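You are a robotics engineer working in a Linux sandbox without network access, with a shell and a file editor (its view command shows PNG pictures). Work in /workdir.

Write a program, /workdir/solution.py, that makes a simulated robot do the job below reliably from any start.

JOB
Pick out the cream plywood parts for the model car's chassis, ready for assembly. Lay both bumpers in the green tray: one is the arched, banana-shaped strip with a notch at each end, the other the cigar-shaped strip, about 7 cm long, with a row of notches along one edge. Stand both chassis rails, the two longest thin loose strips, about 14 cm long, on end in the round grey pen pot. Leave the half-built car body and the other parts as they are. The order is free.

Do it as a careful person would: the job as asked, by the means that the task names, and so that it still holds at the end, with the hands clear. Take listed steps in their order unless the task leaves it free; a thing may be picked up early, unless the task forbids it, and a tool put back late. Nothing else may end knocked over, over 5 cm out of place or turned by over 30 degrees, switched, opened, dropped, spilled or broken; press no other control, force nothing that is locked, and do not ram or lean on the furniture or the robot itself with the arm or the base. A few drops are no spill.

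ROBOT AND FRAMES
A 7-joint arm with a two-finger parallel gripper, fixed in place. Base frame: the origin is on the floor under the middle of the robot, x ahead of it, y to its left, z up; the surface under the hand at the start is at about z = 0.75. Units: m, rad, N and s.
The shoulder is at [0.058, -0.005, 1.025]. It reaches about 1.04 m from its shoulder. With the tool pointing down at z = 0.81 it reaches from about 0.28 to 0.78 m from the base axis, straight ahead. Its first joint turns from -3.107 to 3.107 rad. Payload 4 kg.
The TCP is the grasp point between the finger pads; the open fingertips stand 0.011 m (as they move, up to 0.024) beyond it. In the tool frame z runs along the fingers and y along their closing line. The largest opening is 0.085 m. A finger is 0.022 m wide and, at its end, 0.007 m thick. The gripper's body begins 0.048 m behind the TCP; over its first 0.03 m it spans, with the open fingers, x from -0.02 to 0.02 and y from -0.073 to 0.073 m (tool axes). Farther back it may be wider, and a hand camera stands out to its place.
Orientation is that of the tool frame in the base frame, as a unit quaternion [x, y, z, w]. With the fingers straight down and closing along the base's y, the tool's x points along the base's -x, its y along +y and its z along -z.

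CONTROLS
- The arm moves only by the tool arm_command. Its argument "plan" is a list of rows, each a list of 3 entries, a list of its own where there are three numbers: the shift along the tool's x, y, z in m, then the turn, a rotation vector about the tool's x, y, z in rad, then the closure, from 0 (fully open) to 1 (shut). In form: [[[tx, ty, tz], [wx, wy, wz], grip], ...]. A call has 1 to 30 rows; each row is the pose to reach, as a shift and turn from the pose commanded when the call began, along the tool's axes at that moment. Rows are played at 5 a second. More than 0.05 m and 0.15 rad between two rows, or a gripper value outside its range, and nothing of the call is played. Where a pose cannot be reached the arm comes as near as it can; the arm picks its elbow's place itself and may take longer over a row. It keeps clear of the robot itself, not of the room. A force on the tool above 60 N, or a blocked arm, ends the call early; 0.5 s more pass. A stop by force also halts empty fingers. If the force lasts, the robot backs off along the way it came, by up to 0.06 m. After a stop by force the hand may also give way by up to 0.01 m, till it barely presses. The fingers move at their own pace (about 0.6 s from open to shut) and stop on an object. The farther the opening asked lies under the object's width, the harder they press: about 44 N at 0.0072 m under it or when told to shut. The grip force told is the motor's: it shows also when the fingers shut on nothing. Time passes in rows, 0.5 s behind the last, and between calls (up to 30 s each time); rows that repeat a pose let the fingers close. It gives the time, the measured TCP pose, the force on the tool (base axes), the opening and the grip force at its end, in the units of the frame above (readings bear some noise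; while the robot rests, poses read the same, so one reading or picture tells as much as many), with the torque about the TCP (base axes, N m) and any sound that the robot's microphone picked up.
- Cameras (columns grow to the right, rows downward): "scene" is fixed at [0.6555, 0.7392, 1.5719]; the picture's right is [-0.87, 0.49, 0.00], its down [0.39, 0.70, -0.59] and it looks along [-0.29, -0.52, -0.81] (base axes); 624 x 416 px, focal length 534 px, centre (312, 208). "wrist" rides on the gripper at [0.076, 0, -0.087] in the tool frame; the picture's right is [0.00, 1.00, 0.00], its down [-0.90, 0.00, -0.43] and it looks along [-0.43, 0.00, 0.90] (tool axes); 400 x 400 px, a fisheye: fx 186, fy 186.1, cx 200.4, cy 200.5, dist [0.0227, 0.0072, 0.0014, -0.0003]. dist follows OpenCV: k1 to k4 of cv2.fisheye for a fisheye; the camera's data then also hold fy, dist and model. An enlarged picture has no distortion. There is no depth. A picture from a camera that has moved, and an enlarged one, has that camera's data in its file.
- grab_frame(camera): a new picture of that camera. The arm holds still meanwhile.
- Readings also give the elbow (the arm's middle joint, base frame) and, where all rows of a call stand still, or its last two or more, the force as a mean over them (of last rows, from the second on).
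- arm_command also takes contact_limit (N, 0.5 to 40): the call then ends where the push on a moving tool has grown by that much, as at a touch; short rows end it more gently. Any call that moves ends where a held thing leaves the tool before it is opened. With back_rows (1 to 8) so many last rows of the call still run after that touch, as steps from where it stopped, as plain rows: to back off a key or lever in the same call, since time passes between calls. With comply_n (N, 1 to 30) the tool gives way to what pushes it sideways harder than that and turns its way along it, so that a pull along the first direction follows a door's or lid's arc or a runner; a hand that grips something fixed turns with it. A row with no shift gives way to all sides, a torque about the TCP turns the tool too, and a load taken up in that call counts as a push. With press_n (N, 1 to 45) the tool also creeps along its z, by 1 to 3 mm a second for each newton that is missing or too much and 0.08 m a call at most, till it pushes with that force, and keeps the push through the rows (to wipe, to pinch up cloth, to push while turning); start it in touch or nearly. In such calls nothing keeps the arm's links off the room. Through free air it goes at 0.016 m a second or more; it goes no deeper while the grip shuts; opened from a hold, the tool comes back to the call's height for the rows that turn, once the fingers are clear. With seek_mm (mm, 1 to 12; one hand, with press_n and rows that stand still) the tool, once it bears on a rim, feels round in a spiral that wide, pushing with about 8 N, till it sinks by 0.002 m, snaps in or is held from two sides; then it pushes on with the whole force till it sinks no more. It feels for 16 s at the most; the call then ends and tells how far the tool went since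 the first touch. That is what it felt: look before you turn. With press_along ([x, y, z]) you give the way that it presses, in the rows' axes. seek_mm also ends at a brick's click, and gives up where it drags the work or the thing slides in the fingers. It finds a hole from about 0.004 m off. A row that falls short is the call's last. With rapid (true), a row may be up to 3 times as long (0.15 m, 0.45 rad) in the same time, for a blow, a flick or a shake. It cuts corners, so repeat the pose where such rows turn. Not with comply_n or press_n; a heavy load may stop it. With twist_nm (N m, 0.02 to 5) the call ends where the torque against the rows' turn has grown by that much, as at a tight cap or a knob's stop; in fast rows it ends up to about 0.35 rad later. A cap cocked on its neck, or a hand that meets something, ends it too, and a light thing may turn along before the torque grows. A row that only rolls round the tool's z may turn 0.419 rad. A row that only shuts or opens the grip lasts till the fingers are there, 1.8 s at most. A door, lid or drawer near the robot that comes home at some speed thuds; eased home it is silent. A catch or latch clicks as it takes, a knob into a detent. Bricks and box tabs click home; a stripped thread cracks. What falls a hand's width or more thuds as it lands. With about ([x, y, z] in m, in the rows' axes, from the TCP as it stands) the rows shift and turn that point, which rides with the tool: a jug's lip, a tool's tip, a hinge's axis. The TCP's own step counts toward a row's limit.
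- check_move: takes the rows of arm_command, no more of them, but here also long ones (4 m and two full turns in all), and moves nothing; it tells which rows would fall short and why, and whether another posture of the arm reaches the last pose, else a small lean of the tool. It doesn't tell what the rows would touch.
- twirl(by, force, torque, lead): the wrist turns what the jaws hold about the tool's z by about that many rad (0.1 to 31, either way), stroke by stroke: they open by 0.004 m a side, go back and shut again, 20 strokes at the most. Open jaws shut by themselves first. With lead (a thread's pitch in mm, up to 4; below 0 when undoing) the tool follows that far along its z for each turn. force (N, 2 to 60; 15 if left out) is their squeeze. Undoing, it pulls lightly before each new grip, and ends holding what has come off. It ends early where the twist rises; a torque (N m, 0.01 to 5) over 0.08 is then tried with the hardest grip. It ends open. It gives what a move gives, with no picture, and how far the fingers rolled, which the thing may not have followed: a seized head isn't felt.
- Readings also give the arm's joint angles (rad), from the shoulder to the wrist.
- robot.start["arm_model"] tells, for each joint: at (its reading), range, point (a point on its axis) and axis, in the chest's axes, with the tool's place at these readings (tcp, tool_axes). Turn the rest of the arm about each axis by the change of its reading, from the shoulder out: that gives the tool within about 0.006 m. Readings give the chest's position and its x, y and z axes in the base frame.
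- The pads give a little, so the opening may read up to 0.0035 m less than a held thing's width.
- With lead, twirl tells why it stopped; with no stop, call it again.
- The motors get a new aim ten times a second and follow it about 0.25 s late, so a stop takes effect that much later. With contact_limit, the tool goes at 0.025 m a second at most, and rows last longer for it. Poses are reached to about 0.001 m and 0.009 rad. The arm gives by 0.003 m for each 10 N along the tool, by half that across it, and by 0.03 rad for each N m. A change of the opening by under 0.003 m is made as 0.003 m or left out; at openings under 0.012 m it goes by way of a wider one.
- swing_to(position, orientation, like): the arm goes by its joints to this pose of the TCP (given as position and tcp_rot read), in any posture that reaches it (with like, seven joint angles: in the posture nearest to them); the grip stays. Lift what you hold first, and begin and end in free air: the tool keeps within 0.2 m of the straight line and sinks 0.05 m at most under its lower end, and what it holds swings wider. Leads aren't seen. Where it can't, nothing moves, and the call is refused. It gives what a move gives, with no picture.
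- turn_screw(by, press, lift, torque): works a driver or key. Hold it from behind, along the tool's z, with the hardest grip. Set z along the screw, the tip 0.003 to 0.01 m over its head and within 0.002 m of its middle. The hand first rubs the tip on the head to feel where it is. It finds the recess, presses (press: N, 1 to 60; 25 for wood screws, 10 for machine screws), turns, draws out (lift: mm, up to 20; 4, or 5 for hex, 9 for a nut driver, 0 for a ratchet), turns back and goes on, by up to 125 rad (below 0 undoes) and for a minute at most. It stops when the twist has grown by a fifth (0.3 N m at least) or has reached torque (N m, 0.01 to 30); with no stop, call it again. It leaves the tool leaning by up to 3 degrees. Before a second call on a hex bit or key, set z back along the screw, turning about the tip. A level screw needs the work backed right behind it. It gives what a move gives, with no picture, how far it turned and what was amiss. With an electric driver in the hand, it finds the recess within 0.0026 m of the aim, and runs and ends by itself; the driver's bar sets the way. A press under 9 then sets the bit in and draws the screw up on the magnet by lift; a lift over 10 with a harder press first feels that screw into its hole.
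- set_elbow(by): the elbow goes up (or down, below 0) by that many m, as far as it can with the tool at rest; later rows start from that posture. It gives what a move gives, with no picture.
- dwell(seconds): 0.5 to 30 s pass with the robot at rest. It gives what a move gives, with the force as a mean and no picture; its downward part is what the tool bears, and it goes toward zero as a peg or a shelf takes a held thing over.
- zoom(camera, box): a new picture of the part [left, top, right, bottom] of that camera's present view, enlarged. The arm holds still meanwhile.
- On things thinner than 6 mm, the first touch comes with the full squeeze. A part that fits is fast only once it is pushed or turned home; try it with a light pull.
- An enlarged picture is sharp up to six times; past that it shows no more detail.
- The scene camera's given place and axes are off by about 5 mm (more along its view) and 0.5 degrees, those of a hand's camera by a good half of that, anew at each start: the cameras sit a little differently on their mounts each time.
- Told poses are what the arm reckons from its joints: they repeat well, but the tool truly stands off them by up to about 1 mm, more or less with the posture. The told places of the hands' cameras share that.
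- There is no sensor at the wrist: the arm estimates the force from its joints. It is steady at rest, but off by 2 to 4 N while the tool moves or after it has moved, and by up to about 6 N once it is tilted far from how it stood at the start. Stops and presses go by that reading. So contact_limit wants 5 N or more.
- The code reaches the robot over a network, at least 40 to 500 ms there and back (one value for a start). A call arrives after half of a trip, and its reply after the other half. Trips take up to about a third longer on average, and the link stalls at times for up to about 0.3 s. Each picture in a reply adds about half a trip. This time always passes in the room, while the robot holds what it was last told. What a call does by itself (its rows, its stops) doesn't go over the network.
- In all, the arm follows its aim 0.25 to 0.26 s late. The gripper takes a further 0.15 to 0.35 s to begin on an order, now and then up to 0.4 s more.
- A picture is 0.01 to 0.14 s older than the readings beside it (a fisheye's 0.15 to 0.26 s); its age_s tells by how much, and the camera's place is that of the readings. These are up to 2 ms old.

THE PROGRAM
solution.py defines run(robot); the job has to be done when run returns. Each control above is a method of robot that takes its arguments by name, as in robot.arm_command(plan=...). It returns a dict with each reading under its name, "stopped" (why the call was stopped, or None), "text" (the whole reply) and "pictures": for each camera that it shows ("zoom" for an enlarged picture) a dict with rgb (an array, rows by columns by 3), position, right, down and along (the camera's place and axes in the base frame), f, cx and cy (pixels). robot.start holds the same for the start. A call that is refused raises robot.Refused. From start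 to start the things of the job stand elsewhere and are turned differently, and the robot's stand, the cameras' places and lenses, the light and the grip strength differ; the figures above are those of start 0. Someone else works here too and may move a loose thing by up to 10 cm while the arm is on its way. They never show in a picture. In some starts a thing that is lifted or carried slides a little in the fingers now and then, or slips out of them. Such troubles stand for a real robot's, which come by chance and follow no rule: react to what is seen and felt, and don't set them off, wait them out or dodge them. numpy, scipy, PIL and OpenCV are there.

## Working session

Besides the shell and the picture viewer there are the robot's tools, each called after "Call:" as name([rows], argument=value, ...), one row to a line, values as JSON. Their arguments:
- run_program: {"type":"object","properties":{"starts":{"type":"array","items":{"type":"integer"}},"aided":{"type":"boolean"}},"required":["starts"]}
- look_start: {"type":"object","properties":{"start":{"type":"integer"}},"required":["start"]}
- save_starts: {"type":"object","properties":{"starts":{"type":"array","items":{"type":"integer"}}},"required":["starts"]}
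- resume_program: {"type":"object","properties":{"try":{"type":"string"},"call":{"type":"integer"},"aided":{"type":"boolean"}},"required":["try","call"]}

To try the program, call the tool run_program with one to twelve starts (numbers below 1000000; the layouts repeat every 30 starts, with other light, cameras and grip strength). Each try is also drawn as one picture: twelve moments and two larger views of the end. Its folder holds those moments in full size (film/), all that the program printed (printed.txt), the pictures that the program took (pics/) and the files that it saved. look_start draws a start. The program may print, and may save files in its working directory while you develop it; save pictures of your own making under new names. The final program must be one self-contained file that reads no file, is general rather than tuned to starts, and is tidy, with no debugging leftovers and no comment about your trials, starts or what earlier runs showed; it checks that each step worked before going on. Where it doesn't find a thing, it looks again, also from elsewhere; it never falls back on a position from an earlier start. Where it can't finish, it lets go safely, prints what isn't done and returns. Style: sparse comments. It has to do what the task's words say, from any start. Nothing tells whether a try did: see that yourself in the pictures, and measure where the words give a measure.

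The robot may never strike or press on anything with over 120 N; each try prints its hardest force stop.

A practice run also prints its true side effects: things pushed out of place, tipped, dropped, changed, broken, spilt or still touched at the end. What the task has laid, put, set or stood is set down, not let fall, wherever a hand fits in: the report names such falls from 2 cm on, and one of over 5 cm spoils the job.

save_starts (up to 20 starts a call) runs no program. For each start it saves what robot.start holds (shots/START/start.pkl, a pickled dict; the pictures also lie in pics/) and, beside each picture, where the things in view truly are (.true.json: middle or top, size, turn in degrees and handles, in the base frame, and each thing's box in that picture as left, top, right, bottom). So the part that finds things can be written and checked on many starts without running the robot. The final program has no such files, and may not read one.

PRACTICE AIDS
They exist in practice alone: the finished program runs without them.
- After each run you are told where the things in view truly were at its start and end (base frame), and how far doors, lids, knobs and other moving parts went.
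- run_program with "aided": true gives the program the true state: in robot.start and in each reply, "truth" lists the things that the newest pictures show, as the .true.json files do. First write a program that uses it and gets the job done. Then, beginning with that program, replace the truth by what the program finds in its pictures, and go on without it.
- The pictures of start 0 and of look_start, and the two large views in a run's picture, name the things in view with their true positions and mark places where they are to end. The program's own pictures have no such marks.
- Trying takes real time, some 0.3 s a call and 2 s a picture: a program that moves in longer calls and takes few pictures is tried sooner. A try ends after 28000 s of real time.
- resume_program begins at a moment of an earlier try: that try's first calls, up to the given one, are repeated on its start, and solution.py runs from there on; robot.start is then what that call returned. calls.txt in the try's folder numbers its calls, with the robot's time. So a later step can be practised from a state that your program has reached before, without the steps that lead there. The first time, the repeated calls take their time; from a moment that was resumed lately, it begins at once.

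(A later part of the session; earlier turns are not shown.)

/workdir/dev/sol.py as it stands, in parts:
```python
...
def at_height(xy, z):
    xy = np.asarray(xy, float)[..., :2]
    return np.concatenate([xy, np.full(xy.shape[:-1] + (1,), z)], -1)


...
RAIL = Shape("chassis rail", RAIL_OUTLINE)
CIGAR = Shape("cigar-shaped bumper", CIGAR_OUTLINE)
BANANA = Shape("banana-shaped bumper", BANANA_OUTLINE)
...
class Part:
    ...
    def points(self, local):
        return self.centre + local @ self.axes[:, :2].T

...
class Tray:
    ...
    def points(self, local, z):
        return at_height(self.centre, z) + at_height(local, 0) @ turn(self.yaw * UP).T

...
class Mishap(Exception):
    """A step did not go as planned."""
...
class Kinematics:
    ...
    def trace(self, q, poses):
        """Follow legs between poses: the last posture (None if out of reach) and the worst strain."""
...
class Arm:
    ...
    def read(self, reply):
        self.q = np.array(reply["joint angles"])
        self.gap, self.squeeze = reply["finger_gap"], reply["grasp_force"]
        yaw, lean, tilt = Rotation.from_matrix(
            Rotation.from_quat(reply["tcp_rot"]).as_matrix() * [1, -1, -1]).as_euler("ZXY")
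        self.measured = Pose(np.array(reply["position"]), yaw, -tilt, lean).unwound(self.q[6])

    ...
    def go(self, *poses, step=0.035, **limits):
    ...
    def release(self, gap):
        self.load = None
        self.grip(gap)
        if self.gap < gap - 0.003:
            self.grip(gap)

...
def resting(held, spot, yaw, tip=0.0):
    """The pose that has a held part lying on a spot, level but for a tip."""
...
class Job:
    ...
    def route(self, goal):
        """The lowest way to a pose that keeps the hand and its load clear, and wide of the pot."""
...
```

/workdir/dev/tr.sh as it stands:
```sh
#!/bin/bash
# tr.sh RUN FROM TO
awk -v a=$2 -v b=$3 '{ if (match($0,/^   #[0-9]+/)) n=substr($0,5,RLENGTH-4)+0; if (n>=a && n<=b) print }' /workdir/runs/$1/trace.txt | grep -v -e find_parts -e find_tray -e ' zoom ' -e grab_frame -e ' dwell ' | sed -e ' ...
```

```bash
cd /workdir && cat > dev/drops.py <<'EOF'


# ---- development: deliberate drops
_deliver = Job.deliver
_count = {}
def _dropping(self):
    arm, bench = self.arm, self.bench
    shape = arm.load.shape
    k = _count[shape] = _count.get(shape, 0) + 1
    plan = _DROPS(bench).get((shape, k))
    if plan is None: return _deliver(self)
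    spot, yaw = np.array(plan[0]), plan[1]
    best = None
    for flip in (0, np.pi):
        goal = resting(arm.load, spot, np.radians(yaw) + flip)
        q, strain = arm.kinematics.trace(arm.q, [arm.pose, goal])
        if q is not None and (best is None or strain < best[0]): best = strain, goal
    if best is None: print('no drop pose'); return _deliver(self)
    arm.go(*self.route(best[1]), step=0.025)
    arm.release(arm.gap + 0.012)
    raise Mishap('DELIBERATE DROP')
Job.deliver = _dropping
def _DROPS(bench):
    return {(CIGAR, 1): (at_height(bench.tray.centre, 0.83), 20),
            (BANANA, 1): (bench.tray.points([0.062, 0.0], 0.79), np.degrees(bench.tray.yaw) + 15),
            (RAIL, 1): ([0.385, 0.69, 0.79], 100),
            (RAIL, 3): (bench.tray.points([0.0, -0.075], 0.79), np.degrees(bench.tray.yaw) + 80)}
EOF
cat dev/sol.py dev/drops.py dev/wrap.py > solution.py; python3 -c "import ast;ast.parse(open('/workdir/solution.py').read())"
```

```text
(no output)
```

Call:
run_program(starts=[2], aided=true)

```text
start 2: the program ran to its end; ended at 1542 s after 518 calls; force stops 0; side effects: none; picture: runs/018_start2/film.png
truly, at the start (base frame, m): front bumper middle [0.542, 0.439, 0.751], turned 33.0 degrees; parts tray top [0.661, 0.274, 0.751], turned -117.0 degrees; rear bumper middle [0.535, 0.479, 0.751], turned -4.0 degrees; chassis rail middle [0.701, -0.038, 0.751], turned -5.0 degrees; pen pot middle [0.379, 0.48, 0.799], turned -116.0 degrees; chassis rail middle [0.147, 0.637, 0.751], turned -22.0 degrees
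truly, at the end (base frame, m): front bumper middle [0.658, 0.269, 0.753], turned 11.0 degrees; parts tray top [0.657, 0.274, 0.751], turned -117.0 degrees; rear bumper middle [0.667, 0.285, 0.756], turned -95.0 degrees; chassis rail middle [0.392, 0.456, 0.82], turned 140.0 degrees; pen pot middle [0.379, 0.477, 0.799], turned -116.0 degrees; chassis rail middle [0.378, 0.485, 0.81], turned -38.0 degrees; parts tray middle [0.657, 0.274, 0.758], turned -117.0 degrees; spoked wheel middle [0.662, 0.405, 0.751], turned 51.0 degrees; spoked wheel middle [0.696, 0.44, 0.751], turned 55.0 degrees; floor plate middle [0.669, 0.458, 0.754], turned -78.0 degrees; seat side middle [0.649, 0.471, 0.751], turned -23.0 degrees; spoked wheel middle [0.692, 0.481, 0.751], turned 39.0 degrees; spoked wheel middle [0.72, 0.467, 0.751], turned 1.0 degrees; wing mirror middle [0.633, 0.506, 0.751], turned -71.0 degrees; plywood sheet middle [0.856, 0.241, 0.751], turned 37.0 degrees; hub disc middle [0.863, 0.291, 0.751], turned 37.0 degrees
#38 cigar-shaped bumper: DELIBERATE DROP
#50 cigar-shaped bumper: it is not where it was
#81 banana-shaped bumper: DELIBERATE DROP
#93 banana-shaped bumper: it is not where it was
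#150 chassis rail: DELIBERATE DROP
#171 chassis rail: the fingers missed it
#252 chassis rail: DELIBERATE DROP
#273 chassis rail: the fingers missed it
#412 chassis rail: not found
#510 chassis rail: not found
#518 Not seen in place: chassis rail
#518 cpu 856
```

```bash
cd /workdir && dev/tr.sh 018_start2 36 135 190 | grep -v find_pot; grep -n "find_standing\|count_standing" runs/018_start2/trace.txt | cut -c1-200
```

```text
 fit_held -> <cigar- c=[0.5434, 0.4398, 0.783] yaw=33.8 pitch=0.2 s=1.000> (0.5s)
 route -> [<Pose [0.5414, 0.4386, 0.8563] [36.0, 21.0, 0.0]>, <Pose [0.6629, 0.2704, 0.8568] [20.0, 21.0, 0.0]>, <Pose [0.6629, 0.2704, 0.8568] [20.0, 21.0, 0.0]>] (0.1s)
   #37 rows=13 t=83.0 p=[0.6627, 0.2697, 0.857] gap=0.0164 g=32.9 q=[0.42, 0.77, -0.02, 1.42, 0.08, 0.59, -0.14]  
   #38 rows=1 t=84.3 p=[0.6625, 0.2701, 0.8571] gap=0.0281 g=0.0 q=[0.42, 0.77, -0.02, 1.42, 0.08, 0.59, -0.14]  
>> cigar-shaped bumper: DELIBERATE DROP
   #39 rows=4 t=85.9 p=[0.6629, 0.2704, 0.9548] gap=0.0281 g=0.1 q=[0.42, 0.66, -0.03, 1.29, 0.07, 0.83, -0.12]  
   #40 rows=4 t=87.5 p=[0.5921, 0.2416, 0.955] gap=0.0281 g=0.0 q=[0.4, 0.72, -0.06, 1.09, 0.04, 1.32, -0.06]  
 find -> [<cigar- c=[0.6656, 0.2691, 0.7605] yaw=13.0 pitch=0.0 s=0.962>, view] (5.4s)
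   #44 check every row is in reach
 choose_grasp -> Grasp(along=0.0, facing=1, tilt=(0.3665191429188092)) (0.5s)
   #45 rows=1 t=97.4 p=[0.5923, 0.2418, 0.955] gap=0.0239 g=0.1 q=[0.4, 0.73, -0.06, 1.09, 0.04, 1.32, -0.06]  
   #46 rows=6 t=99.4 p=[0.6638, 0.2687, 0.8948] gap=0.0239 g=0.1 q=[0.46, 0.72, 0.02, 1.37, 0.09, 0.69, -0.24]  
   #48 rows=4 t=102.3 p=[0.6635, 0.2687, 0.8135] gap=0.0239 g=0.0 q=[0.47, 0.84, 0.03, 1.44, 0.09, 0.51, -0.26]  
 confirm -> None (0.1s)
>> cigar-shaped bumper: it is not where it was
   #51 rows=6 t=106.3 p=[0.6632, 0.2685, 0.9558] gap=0.0239 g=0.1 q=[0.46, 0.66, 0.01, 1.28, 0.08, 0.84, -0.23]  
   #52 rows=4 t=107.9 p=[0.5949, 0.241, 0.9552] gap=0.0239 g=0.0 q=[0.39, 0.73, -0.06, 1.08, 0.04, 1.33, -0.06]  
 find -> [<cigar- c=[0.6656, 0.2691, 0.7601] yaw=13.0 pitch=0.0 s=0.962>, view] (5.7s)
   #56 rows=1 t=116.8 p=[0.5941, 0.2444, 0.9549] gap=0.0239 g=0.0 q=[0.4, 0.73, -0.06, 1.08, 0.04, 1.33, -0.06]  
   #60 rows=7 t=125.1 p=[0.4815, 0.4233, 0.9552] gap=0.0239 g=0.0 q=[0.72, 0.76, -0.14, 1.02, 0.1, 1.36, -0.13]  
 find -> [<banana c=[0.5383, 0.4808, 0.753] yaw=-4.2 pitch=0.0 s=0.974>, view] (6.1s)
   #64 check every row is in reach
 choose_grasp -> Grasp(along=0.012, facing=-1, tilt=(0.15707963267948966)) (1.4s)
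   #65 rows=1 t=137.0 p=[0.4817, 0.4228, 0.9549] gap=0.0273 g=0.0 q=[0.72, 0.76, -0.14, 1.02, 0.1, 1.36, -0.13]  
   #66 rows=24 t=142.5 p=[0.5452, 0.4739, 0.9081] gap=0.0273 g=0.1 q=[0.65, 1.22, -0.55, 0.27, 0.37, 1.76, 2.04]  
   #67 rows=1 t=143.5 p=[0.5528, 0.48, 0.8858] gap=0.0273 g=0.1 q=[0.67, 1.28, -0.53, 0.18, 0.38, 1.78, 2.07]  
   #69 rows=4 t=146.8 p=[0.553, 0.4805, 0.8056] gap=0.0273 g=0.0 q=[0.62, 1.3, -0.53, 0.42, 0.37, 1.54, 2.03]  
 confirm -> <banana c=[0.5325, 0.4785, 0.753] yaw=-4.3 pitch=0.0 s=0.973> (0.1s)
   #72 rows=1 t=149.8 p=[0.5477, 0.4786, 0.8051] gap=0.0273 g=0.0 q=[0.61, 1.28, -0.53, 0.49, 0.37, 1.5, 2.02]  
   #73 rows=6 t=151.8 p=[0.5472, 0.4786, 0.7799] gap=0.0273 g=0.1 q=[0.61, 1.3, -0.53, 0.52, 0.37, 1.45, 2.01]  
   #74 rows=11 t=154.6 p=[0.5473, 0.4788, 0.7755] gap=0.0265 g=0.6 q=[0.61, 1.31, -0.52, 0.52, 0.37, 1.44, 2.01] STOP 10: the force on the tool changed by as much as was asked; the commanded
 touch -> 0.0001 (0.0s)
   #75 rows=1 t=156.4 p=[0.5475, 0.479, 0.7759] gap=0.0164 g=17.0 q=[0.61, 1.31, -0.52, 0.52, 0.37, 1.45, 2.01]  
   #76 rows=1 t=157.6 p=[0.5475, 0.479, 0.7759] gap=0.0164 g=33.5 q=[0.61, 1.31, -0.52, 0.52, 0.37, 1.45, 2.01]  
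   #77 rows=4 t=159.2 p=[0.5475, 0.4788, 0.8058] gap=0.0164 g=32.7 q=[0.61, 1.28, -0.52, 0.49, 0.37, 1.5, 2.02]  
 fit_held -> <banana c=[0.5322, 0.4762, 0.7833] yaw=-4.1 pitch=-0.2 s=0.992> (0.9s)
 route -> [<Pose [0.5472, 0.4786, 0.8055] [163.7, 9.0, 0.0]>, <Pose [0.6423, 0.2033, 0.8158] [79.9, 8.6, 0.0]>, <Pose [0.6423, 0.2033, 0.8158] [79.9, 8.6, 0.0]>] (0.1s)
   #80 rows=17 t=166.3 p=[0.6429, 0.2032, 0.8153] gap=0.0164 g=32.6 q=[0.13, 0.92, -0.28, 1.22, 0.11, 0.95, 1.04]  
   #81 rows=1 t=167.6 p=[0.6429, 0.2033, 0.8155] gap=0.0281 g=0.1 q=[0.13, 0.92, -0.28, 1.22, 0.11, 0.95, 1.04]  
>> banana-shaped bumper: DELIBERATE DROP
   #82 rows=5 t=169.4 p=[0.6423, 0.2031, 0.9547] gap=0.0281 g=0.1 q=[0.13, 0.78, -0.3, 1.03, 0.09, 1.28, 1.03]  
   #83 rows=11 t=172.4 p=[0.5699, 0.1802, 0.9549] gap=0.0281 g=0.0 q=[0.34, 0.62, 0.0, 1.29, 0.0, 1.23, -0.04]  
 find -> [<banana c=[0.6538, 0.2276, 0.753] yaw=-106.2 pitch=0.0 s=0.846>, view] (7.4s)
   #87 check every row is in reach
 choose_grasp -> Grasp(along=-0.012, facing=-1, tilt=(-0.24434609527920614)) (11.2s)
   #88 rows=1 t=194.9 p=[0.5698, 0.1804, 0.9546] gap=0.0239 g=0.1 q=[0.34, 0.62, -0.0, 1.29, 0.0, 1.23, -0.04]  
   #89 rows=14 t=198.5 p=[0.6594, 0.2404, 0.8855] gap=0.0239 g=0.1 q=[0.45, 1.1, -0.12, 0.58, 0.3, 1.61, 0.95]  
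   #91 rows=4 t=202.0 p=[0.6597, 0.24, 0.805] gap=0.0239 g=0.1 q=[0.44, 1.16, -0.11, 0.71, 0.31, 1.43, 0.9]  
 confirm -> None (0.4s)
>> banana-shaped bumper: it is not where it was
   #94 rows=6 t=206.2 p=[0.6592, 0.2398, 0.9551] gap=0.0239 g=0.1 q=[0.46, 1.09, -0.11, 0.38, 0.3, 1.82, 1.0]  
   #95 rows=12 t=209.5 p=[0.5826, 0.2027, 0.9547] gap=0.0239 g=0.0 q=[0.36, 0.67, -0.02, 1.2, 0.01, 1.28, -0.04]  
 find -> [<banana c=[0.6533, 0.2266, 0.753] yaw=-106.4 pitch=0.0 s=0.890>, view] (6.2s)
   #99 check every row is in reach
 choose_grasp -> Grasp(along=-0.012, facing=1, tilt=(0.24434609527920614)) (9.9s)
   #100 rows=1 t=229.1 p=[0.5826, 0.2026, 0.9545] gap=0.0239 g=0.1 q=[0.36, 0.67, -0.02, 1.2, 0.01, 1.28, -0.04]  
   #101 rows=23 t=234.4 p=[0.6586, 0.2396, 0.8864] gap=0.0239 g=0.0 q=[0.6, 1.09, 0.48, 0.62, -0.2, 1.59, -2.01]  
   #103 rows=4 t=237.6 p=[0.6592, 0.2396, 0.8061] gap=0.0239 g=0.0 q=[0.62, 1.16, 0.47, 0.74, -0.22, 1.42, -2.02]  
 confirm -> None (0.2s)
   #106 rows=1 t=240.7 p=[0.6592, 0.2391, 0.8059] gap=0.0239 g=0.0 q=[0.62, 1.16, 0.47, 0.74, -0.22, 1.41, -2.02]  
   #107 rows=6 t=242.7 p=[0.6597, 0.2397, 0.7846] gap=0.0239 g=0.1 q=[0.62, 1.19, 0.46, 0.75, -0.22, 1.38, -2.03]  
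   #108 rows=11 t=245.3 p=[0.6594, 0.2395, 0.7779] gap=0.0239 g=0.2 q=[0.62, 1.19, 0.46, 0.76, -0.22, 1.36, -2.03] STOP 9: the force on the tool changed by as much as was asked; the commande
 touch -> 0.0018 (0.0s)
   #109 rows=1 t=246.8 p=[0.6595, 0.2396, 0.7782] gap=0.0164 g=18.5 q=[0.62, 1.19, 0.46, 0.76, -0.22, 1.36, -2.03]  
   #110 rows=1 t=248.3 p=[0.6595, 0.2396, 0.7781] gap=0.0164 g=33.1 q=[0.62, 1.2, 0.46, 0.76, -0.22, 1.36, -2.03]  
   #111 rows=4 t=249.8 p=[0.659, 0.2391, 0.8087] gap=0.0164 g=33.0 q=[0.62, 1.16, 0.47, 0.74, -0.22, 1.42, -2.02]  
 fit_held -> <banana c=[0.6545, 0.2253, 0.7852] yaw=-105.9 pitch=8.7 s=0.814> (0.8s)
 route -> [<Pose [0.6588, 0.2391, 0.8079] [-96.4, 14.0, 0.0]>, <Pose [0.6703, 0.2945, 0.8089] [-86.5, 5.1, 0.0]>, <Pose [0.6703, 0.2945, 0.8089] [-86.5, 5.1, 0.0]>] (0.0s)
   #114 check every row is in reach
   #115 rows=5 t=255.5 p=[0.6701, 0.2946, 0.8092] gap=0.0164 g=32.6 q=[0.59, 1.15, 0.38, 0.7, -0.27, 1.36, -1.88]  
 fit_held -> <banana c=[0.6678, 0.2839, 0.785] yaw=-94.7 pitch=1.3 s=0.748> (1.0s)
   #119 rows=1 t=260.3 p=[0.6681, 0.296, 0.8086] gap=0.0164 g=32.8 q=[0.6, 1.15, 0.38, 0.7, -0.26, 1.35, -1.88]  
   #120 rows=5 t=262.1 p=[0.6686, 0.2959, 0.7847] gap=0.0164 g=33.3 q=[0.6, 1.18, 0.37, 0.72, -0.27, 1.31, -1.88]  
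   #121 rows=13 t=265.6 p=[0.6688, 0.296, 0.7773] gap=0.0164 g=33.2 q=[0.6, 1.19, 0.37, 0.72, -0.27, 1.3, -1.88] STOP 13: the force on the tool changed by as much as was asked; the commanded
 touch -> -0.0016 (0.0s)
   #122 rows=1 t=267.0 p=[0.6687, 0.2959, 0.7772] gap=0.0247 g=0.0 q=[0.6, 1.19, 0.37, 0.73, -0.27, 1.3, -1.88]  
   #123 rows=3 t=268.4 p=[0.6684, 0.2958, 0.8083] gap=0.0247 g=0.1 q=[0.6, 1.15, 0.37, 0.7, -0.26, 1.35, -1.88]  
 lay -> True (0.0s)
   #124 rows=6 t=270.4 p=[0.6683, 0.296, 0.955] gap=0.0247 g=0.0 q=[0.54, 1.1, 0.38, 0.32, -0.26, 1.76, -1.92]  
   #125 rows=20 t=275.1 p=[0.5879, 0.2414, 0.9548] gap=0.0247 g=0.0 q=[0.41, 0.71, -0.03, 1.11, 0.02, 1.31, -0.05]  
   #129 rows=8 t=285.0 p=[0.6252, -0.0342, 0.954] gap=0.0247 g=0.0 q=[-0.02, 0.68, 0.09, 1.18, -0.06, 1.28, 0.05]  
 find -> [<chassi c=[0.7048, -0.0392, 0.753] yaw=-4.7 pitch=0.0 s=0.965>, view] (11.6s)
   #133 check every row is in reach
 choose_grasp -> Grasp(along=-0.049, facing=1, tilt=(0.20943951023931956)) (0.3s)
   #134 rows=1 t=300.4 p=[0.6252, -0.0346, 0.9548] gap=0.0247 g=0.1 q=[-0.02, 0.68, 0.09, 1.18, -0.06, 1.29, 0.05]  
   #135 rows=5 t=302.1 p=[0.6552, -0.0354, 0.8857] gap=0.0247 g=0.1 q=[-0.01, 0.68, 0.09, 1.45, -0.07, 0.81, 0.03]  
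393: find_standing -> [[[0.4089, 0.4651, 0.753], [0.3443, 0.5105, 0.865]]] (0.1s)
394: count_standing -> 1 (1.1s)
534: find_standing -> [[[0.4054, 0.4628, 0.753], [0.3496, 0.5142, 0.8671]]] (0.1s)
541: find_standing -> [[[0.4129, 0.4672, 0.753], [0.3462, 0.5104, 0.8646]]] (0.2s)
548: find_standing -> [[[0.4098, 0.4671, 0.753], [0.3445, 0.5082, 0.8662]]] (0.2s)
549: count_standing -> 1 (3.4s)
572: find_standing -> [[[0.4133, 0.4668, 0.753], [0.3444, 0.5073, 0.8643]]] (0.2s)
573: count_standing -> 1 (1.5s)
747: find_standing -> [[[0.4127, 0.4674, 0.753], [0.3438, 0.5078, 0.8643]]] (0.2s)
748: count_standing -> 1 (1.3s)
771: find_standing -> [[[0.4051, 0.4624, 0.753], [0.3493, 0.5138, 0.8671]]] (0.1s)
772: count_standing -> 1 (1.5s)
950: find_standing -> [[[0.4077, 0.4629, 0.753], [0.348, 0.5136, 0.8654]]] (0.2s)
951: count_standing -> 1 (1.1s)
```

View /workdir/runs/018_start2/film.png

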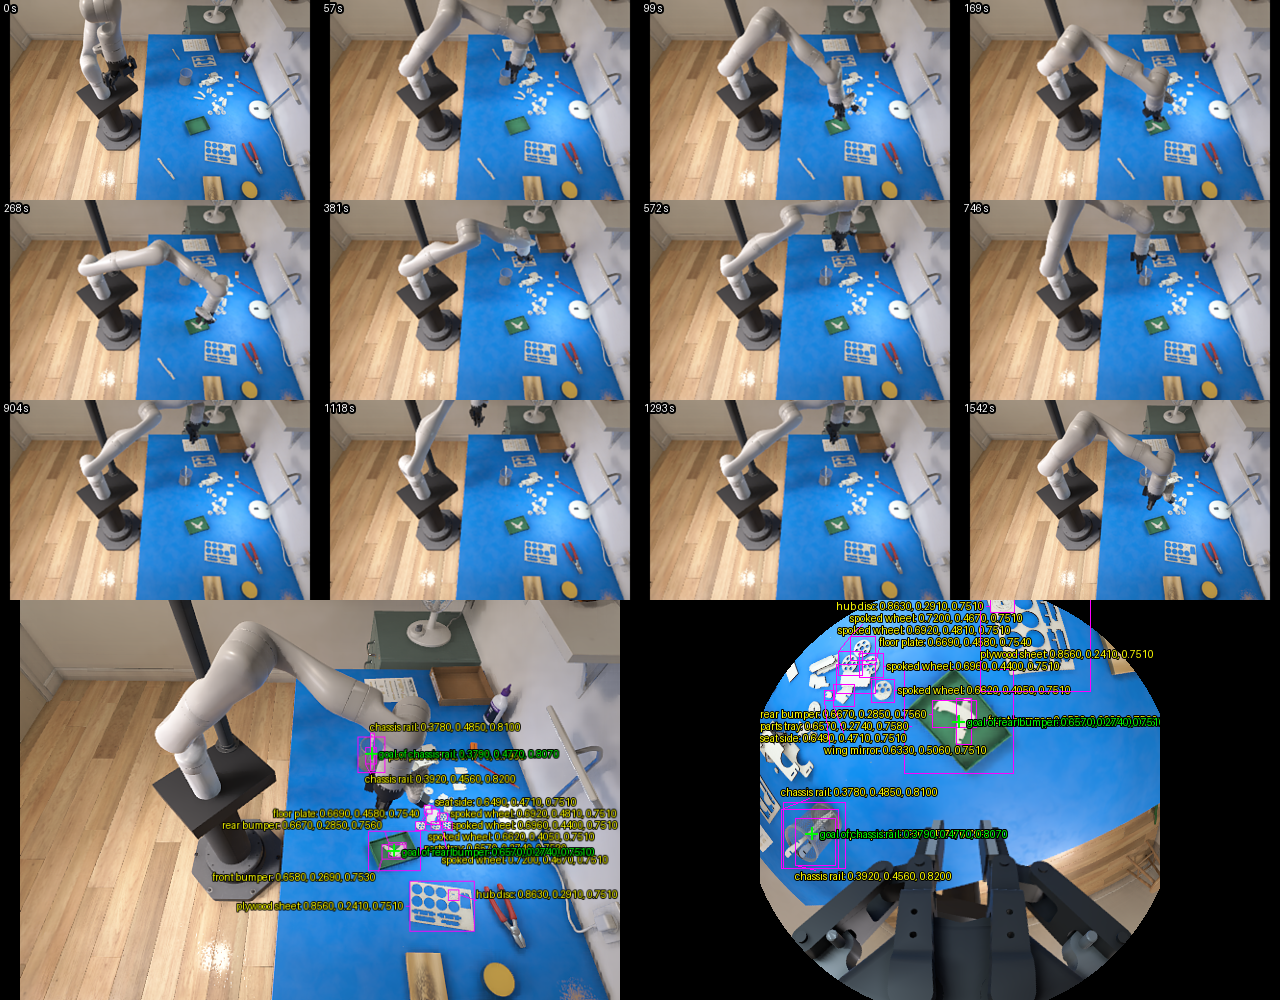

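```bash
cd /workdir && dev/tr.sh 018_start2 150 196 170 | grep -v find_pot; dev/tr.sh 018_start2 252 296 170 | grep -v find_pot; python3 - <<'EOF'
import pickle,cv2,numpy as np
log=pickle.load(open('/workdir/runs/018_start2/log.pkl','rb'))
ims=[]
for n,(name,kw,r) in enumerate(log):
    if name=='zoom' and kw['camera']=='wrist' and (n in(50,93,105) or 152<n<192 or 255<n<292 or 312<n<328):
        im=r['pictures']['zoom']['rgb'].copy(); cv2.putText(im,str(n),(5,25),0,0.8,(255,255,0),2); ims.append(cv2.resize(im,(340,340)))
        print(n,[(t['name'][:5],t['centre'],t['yaw'],t['tilt']) for t in r['truth'] if 'rail' in t['name'] or (n<110 and 'bumper' in t['name'])])
while len(ims)%5: ims.append(0*ims[0])
cv2.imwrite('/workdir/dev/o.png',np.vstack([np.hstack(ims[k:k+5]) for k in range(0,len(ims),5)])[...,::-1])
EOF
```

```text
   #150 rows=1 t=330.9 p=[0.3927, 0.641, 0.8159] gap=0.0247 g=0.0 q=[0.89, 1.12, -0.4, 0.81, 0.24, 1.08, 0.61]  
>> chassis rail: DELIBERATE DROP
   #151 rows=5 t=332.6 p=[0.3935, 0.6409, 0.9549] gap=0.0247 g=0.1 q=[0.93, 1.03, -0.4, 0.54, 0.21, 1.42, 0.62]  
   #152 rows=8 t=335.0 p=[0.3533, 0.576, 0.9547] gap=0.0247 g=0.1 q=[1.03, 0.92, -0.22, 0.71, 0.17, 1.52, -0.15]  
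 find_overlying -> <chassi c=[0.2951, 0.7597, 0.751] yaw=55.9 pitch=0.0 s=0.475> (7.7s)
 find_overlying -> <chassi c=[0.3225, 0.7885, 0.7524] yaw=-127.8 pitch=0.0 s=0.478> (6.8s)
 find -> [<chassi c=[0.387, 0.6872, 0.753] yaw=101.9 pitch=0.0 s=0.800>, view] (34.7s)
   #160 check every row is in reach
 choose_grasp -> Grasp(along=-0.049, facing=1, tilt=(0.5235987755982988)) (0.4s)
   #161 rows=1 t=377.5 p=[0.3536, 0.5761, 0.9544] gap=0.0247 g=0.1 q=[1.03, 0.93, -0.22, 0.71, 0.17, 1.52, -0.15]  
   #162 rows=12 t=380.6 p=[0.3988, 0.634, 0.8862] gap=0.0247 g=0.0 q=[0.65, 0.97, -0.59, 1.12, 0.13, 0.78, 0.77]  
   #164 rows=4 t=382.9 p=[0.398, 0.6334, 0.8058] gap=0.0247 g=0.1 q=[0.65, 1.07, -0.57, 1.18, 0.15, 0.62, 0.8]  
 confirm -> <chassi c=[0.3842, 0.6861, 0.7601] yaw=101.7 pitch=0.0 s=0.795> (0.3s)
   #167 rows=1 t=386.2 p=[0.3955, 0.6323, 0.8136] gap=0.0247 g=0.2 q=[0.65, 1.06, -0.57, 1.19, 0.15, 0.62, 0.79]  
   #168 rows=6 t=388.2 p=[0.3953, 0.6324, 0.7869] gap=0.0247 g=0.2 q=[0.66, 1.1, -0.57, 1.2, 0.16, 0.58, 0.8]  
   #169 rows=5 t=389.9 p=[0.3957, 0.6326, 0.7839] gap=0.0247 g=0.0 q=[0.66, 1.1, -0.57, 1.2, 0.16, 0.58, 0.81]  
 touch -> None (0.0s)
   #170 rows=1 t=391.3 p=[0.3957, 0.6326, 0.7839] gap=0.0081 g=0.0 q=[0.66, 1.1, -0.57, 1.2, 0.16, 0.58, 0.81]  
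   #171 rows=1 t=392.5 p=[0.3957, 0.6326, 0.7839] gap=0.0172 g=0.1 q=[0.66, 1.1, -0.57, 1.2, 0.16, 0.58, 0.81]  
>> chassis rail: the fingers missed it
   #172 rows=6 t=394.4 p=[0.3954, 0.6324, 0.9549] gap=0.0172 g=0.0 q=[0.66, 0.89, -0.6, 1.04, 0.12, 0.92, 0.74]  
   #173 rows=9 t=397.0 p=[0.3432, 0.6092, 0.9548] gap=0.0172 g=0.0 q=[1.09, 1.03, -0.21, 0.49, 0.18, 1.63, -0.12]  
   #177 rows=3 t=414.3 p=[0.2651, 0.6474, 0.9545] gap=0.0172 g=0.1 q=[1.22, 1.06, -0.22, 0.41, 0.19, 1.68, -0.13]  
 find_overlying -> <chassi c=[0.3226, 0.7879, 0.7555] yaw=-127.9 pitch=0.0 s=0.468> (4.4s)
   #181 rows=19 t=429.3 p=[0.3307, 0.0122, 0.9548] gap=0.0172 g=0.1 q=[0.26, 0.03, 0.23, 2.16, -0.01, 0.96, 0.02]  
   #182 rows=7 t=431.4 p=[0.3303, 0.0121, 1.1582] gap=0.0172 g=0.1 q=[0.27, -0.11, 0.2, 1.6, 0.02, 1.65, -0.04]  
   #187 rows=18 t=470.1 p=[0.1357, 0.5606, 0.9542] gap=0.0172 g=0.1 q=[1.21, 0.73, -0.45, 1.16, 0.3, 1.32, -0.3]  
 find -> [<chassi c=[0.1482, 0.6403, 0.753] yaw=-22.2 pitch=0.0 s=0.965>, view] (63.8s)
   #191 check every row is in reach
 choose_grasp -> Grasp(along=-0.049, facing=1, tilt=(0.3490658503988659)) (4.0s)
   #192 rows=1 t=488.0 p=[0.1359, 0.5603, 0.9549] gap=0.0252 g=0.1 q=[1.21, 0.72, -0.45, 1.17, 0.3, 1.32, -0.31]  
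   #193 rows=20 t=493.5 p=[0.1012, 0.6582, 0.8861] gap=0.0252 g=0.0 q=[1.67, 1.16, 0.09, 0.45, 0.23, 1.68, -2.0]  
   #195 rows=4 t=496.3 p=[0.1012, 0.6593, 0.8061] gap=0.0252 g=0.0 q=[1.67, 1.22, 0.09, 0.58, 0.23, 1.5, -2.05]  
   #252 rows=1 t=603.0 p=[0.5564, 0.3356, 0.8168] gap=0.0244 g=0.0 q=[1.1, 0.92, 0.53, 1.39, 0.03, 0.83, -1.42]  
>> chassis rail: DELIBERATE DROP
   #253 rows=5 t=604.8 p=[0.5567, 0.3359, 0.9556] gap=0.0244 g=0.1 q=[1.1, 0.74, 0.56, 1.23, 0.07, 1.13, -1.35]  
   #254 rows=13 t=608.2 p=[0.491, 0.2966, 0.9549] gap=0.0244 g=0.0 q=[0.63, 0.58, 0.06, 1.36, -0.04, 1.2, -0.03]  
   #258 rows=2 t=618.8 p=[0.5464, 0.277, 0.9541] gap=0.0244 g=0.0 q=[0.56, 0.66, 0.08, 1.21, -0.05, 1.27, -0.01]  
 find_overlying -> <chassi c=[0.6145, 0.311, 0.755] yaw=-24.4 pitch=0.0 s=0.849> (4.1s)
 find -> [<chassi c=[0.6145, 0.311, 0.756] yaw=-24.4 pitch=0.0 s=0.849>, view] (14.2s)
   #262 check every row is in reach
 choose_grasp -> Grasp(along=-0.049, facing=1, tilt=(0.5235987755982988)) (1.3s)
   #263 rows=1 t=630.6 p=[0.546, 0.2771, 0.9545] gap=0.0244 g=0.1 q=[0.56, 0.66, 0.08, 1.21, -0.05, 1.27, -0.01]  
   #264 rows=13 t=634.0 p=[0.5656, 0.3337, 0.8887] gap=0.0244 g=0.0 q=[1.14, 0.78, 0.55, 1.46, 0.15, 0.78, -1.29]  
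   #266 rows=4 t=637.3 p=[0.5652, 0.3333, 0.8088] gap=0.0244 g=0.1 q=[1.13, 0.9, 0.54, 1.52, 0.13, 0.61, -1.35]  
 confirm -> <chassi c=[0.6135, 0.3087, 0.7694] yaw=-25.1 pitch=0.0 s=0.797> (0.2s)
   #269 rows=1 t=640.4 p=[0.5645, 0.3319, 0.8221] gap=0.0244 g=0.0 q=[1.13, 0.88, 0.54, 1.52, 0.13, 0.64, -1.34]  
   #270 rows=6 t=642.3 p=[0.5647, 0.332, 0.7977] gap=0.0244 g=0.0 q=[1.13, 0.92, 0.54, 1.52, 0.13, 0.6, -1.36]  
   #271 rows=5 t=644.1 p=[0.5646, 0.3318, 0.7927] gap=0.0244 g=0.1 q=[1.13, 0.93, 0.54, 1.53, 0.12, 0.59, -1.36]  
 touch -> None (0.0s)
   #272 rows=1 t=645.5 p=[0.5646, 0.3319, 0.7928] gap=0.0091 g=0.1 q=[1.13, 0.93, 0.54, 1.53, 0.12, 0.59, -1.36]  
   #273 rows=1 t=646.8 p=[0.5646, 0.3318, 0.7928] gap=0.0172 g=0.1 q=[1.13, 0.93, 0.54, 1.53, 0.12, 0.59, -1.36]  
>> chassis rail: the fingers missed it
   #274 rows=6 t=648.8 p=[0.565, 0.3314, 0.9546] gap=0.0172 g=0.2 q=[1.14, 0.69, 0.56, 1.38, 0.16, 0.93, -1.24]  
   #275 rows=11 t=651.8 p=[0.5467, 0.2767, 0.9542] gap=0.0172 g=0.1 q=[0.55, 0.66, 0.06, 1.21, -0.04, 1.27, -0.02]  
 find_overlying -> <chassi c=[0.6143, 0.3114, 0.7544] yaw=-24.6 pitch=0.0 s=0.851> (5.5s)
 find -> [<chassi c=[0.6143, 0.3114, 0.756] yaw=-24.6 pitch=0.0 s=0.851>, view] (15.1s)
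   #279 check every row is in reach
 choose_grasp -> Grasp(along=-0.049, facing=1, tilt=(0.3490658503988659)) (1.8s)
   #280 rows=1 t=672.6 p=[0.5467, 0.2766, 0.9545] gap=0.0252 g=0.0 q=[0.55, 0.66, 0.06, 1.21, -0.04, 1.27, -0.02]  
   #281 rows=12 t=675.8 p=[0.5685, 0.3324, 0.8898] gap=0.0252 g=0.1 q=[0.98, 0.76, 0.44, 1.36, 0.01, 0.9, -1.11]  
   #283 rows=4 t=679.0 p=[0.5681, 0.3321, 0.8085] gap=0.0252 g=0.0 q=[0.97, 0.88, 0.42, 1.43, -0.01, 0.73, -1.13]  
 confirm -> <chassi c=[0.6138, 0.3092, 0.7669] yaw=-24.9 pitch=0.0 s=0.817> (0.2s)
   #286 rows=1 t=682.1 p=[0.5678, 0.3309, 0.8203] gap=0.0252 g=0.1 q=[0.97, 0.86, 0.43, 1.43, -0.01, 0.75, -1.14]  
   #287 rows=6 t=684.1 p=[0.5675, 0.3306, 0.7947] gap=0.0252 g=0.1 q=[0.97, 0.9, 0.42, 1.44, -0.02, 0.7, -1.14]  
   #288 rows=24 t=689.3 p=[0.5677, 0.3303, 0.7764] gap=0.0252 g=0.4 q=[0.97, 0.93, 0.42, 1.44, -0.02, 0.67, -1.15] STOP 22: the force on the tool changed by as much as wa
 touch -> -0.0139 (0.0s)
   #289 rows=1 t=690.7 p=[0.5679, 0.3306, 0.7767] gap=0.0127 g=17.1 q=[0.97, 0.93, 0.42, 1.45, -0.02, 0.66, -1.15]  
   #290 rows=1 t=692.0 p=[0.5677, 0.3306, 0.7768] gap=0.0127 g=32.6 q=[0.97, 0.93, 0.42, 1.45, -0.02, 0.66, -1.15]  
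   #291 rows=4 t=693.6 p=[0.568, 0.3308, 0.8064] gap=0.0127 g=33.1 q=[0.97, 0.88, 0.42, 1.44, -0.01, 0.72, -1.14]  
 fit_held -> <chassi c=[0.6115, 0.3087, 0.8019] yaw=-26.8 pitch=7.0 s=0.797> (0.8s)
 route -> [<Pose [0.5675, 0.3307, 0.8064] [-24.9, 20.0, 0.0]>, <Pose [0.4351, 0.417, 0.988] [141.5, -28.6, 0.0]>, <Pose [0.4351, 0.417, 0.988] [141.5, -28.6, 0.0]>] (0.1s
   #294 check every row is in reach
   #295 rows=24 t=702.4 p=[0.4689, 0.3944, 0.941] gap=0.0127 g=32.6 q=[0.78, 0.86, -0.24, 0.93, 0.38, 1.58, 0.72]  
   #296 rows=9 t=705.0 p=[0.4348, 0.4175, 0.988] gap=0.0127 g=32.8 q=[0.95, 0.72, -0.31, 1.15, 0.68, 1.5, 1.15]  
50 [('front', [0.662, 0.269, 0.753], 12.0, 0), ('rear ', [0.535, 0.479, 0.751], -4.0, 0), ('chass', [0.701, -0.038, 0.751], -5.0, 0), ('chass', [0.147, 0.637, 0.751], -22.0, 0)]
93 [('front', [0.662, 0.27, 0.753], 11.0, 0), ('rear ', [0.65, 0.227, 0.762], -106.0, 17), ('chass', [0.701, -0.038, 0.751], -5.0, 0), ('chass', [0.147, 0.637, 0.751], -22.0, 0)]
105 [('front', [0.662, 0.27, 0.753], 11.0, 0), ('rear ', [0.65, 0.227, 0.762], -106.0, 17), ('chass', [0.701, -0.038, 0.751], -5.0, 0), ('chass', [0.147, 0.637, 0.751], -22.0, 0)]
155 [('chass', [0.385, 0.684, 0.754], 102.0, 3), ('chass', [0.147, 0.637, 0.751], -22.0, 0)]
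157 [('chass', [0.385, 0.684, 0.754], 102.0, 3), ('chass', [0.147, 0.637, 0.751], -22.0, 0)]
159 [('chass', [0.385, 0.684, 0.754], 102.0, 3), ('chass', [0.147, 0.637, 0.751], -22.0, 0)]
166 [('chass', [0.385, 0.684, 0.754], 102.0, 3), ('chass', [0.147, 0.637, 0.751], -22.0, 0)]
176 [('chass', [0.385, 0.684, 0.754], 102.0, 3), ('chass', [0.147, 0.637, 0.751], -22.0, 0)]
180 [('chass', [0.385, 0.684, 0.754], 102.0, 3), ('chass', [0.147, 0.637, 0.751], -22.0, 0)]
190 [('chass', [0.385, 0.684, 0.754], 102.0, 3), ('chass', [0.147, 0.637, 0.751], -22.0, 0)]
257 [('chass', [0.61, 0.311, 0.765], -25.0, 169), ('chass', [0.377, 0.487, 0.81], -37.0, 54)]
261 [('chass', [0.61, 0.311, 0.765], -25.0, 169), ('chass', [0.377, 0.487, 0.81], -37.0, 54)]
268 [('chass', [0.61, 0.311, 0.765], -25.0, 169), ('chass', [0.377, 0.487, 0.81], -37.0, 54)]
278 [('chass', [0.61, 0.311, 0.765], -25.0, 169), ('chass', [0.377, 0.487, 0.81], -37.0, 54)]
285 [('chass', [0.61, 0.311, 0.765], -25.0, 169), ('chass', [0.377, 0.487, 0.81], -37.0, 54)]
316 [('chass', [0.392, 0.456, 0.82], 140.0, 106), ('chass', [0.378, 0.485, 0.81], -38.0, 54)]
320 [('chass', [0.392, 0.456, 0.82], 140.0, 106), ('chass', [0.378, 0.485, 0.81], -38.0, 54)]
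324 [('chass', [0.392, 0.456, 0.82], 140.0, 106), ('chass', [0.378, 0.485, 0.81], -38.0, 54)]
```

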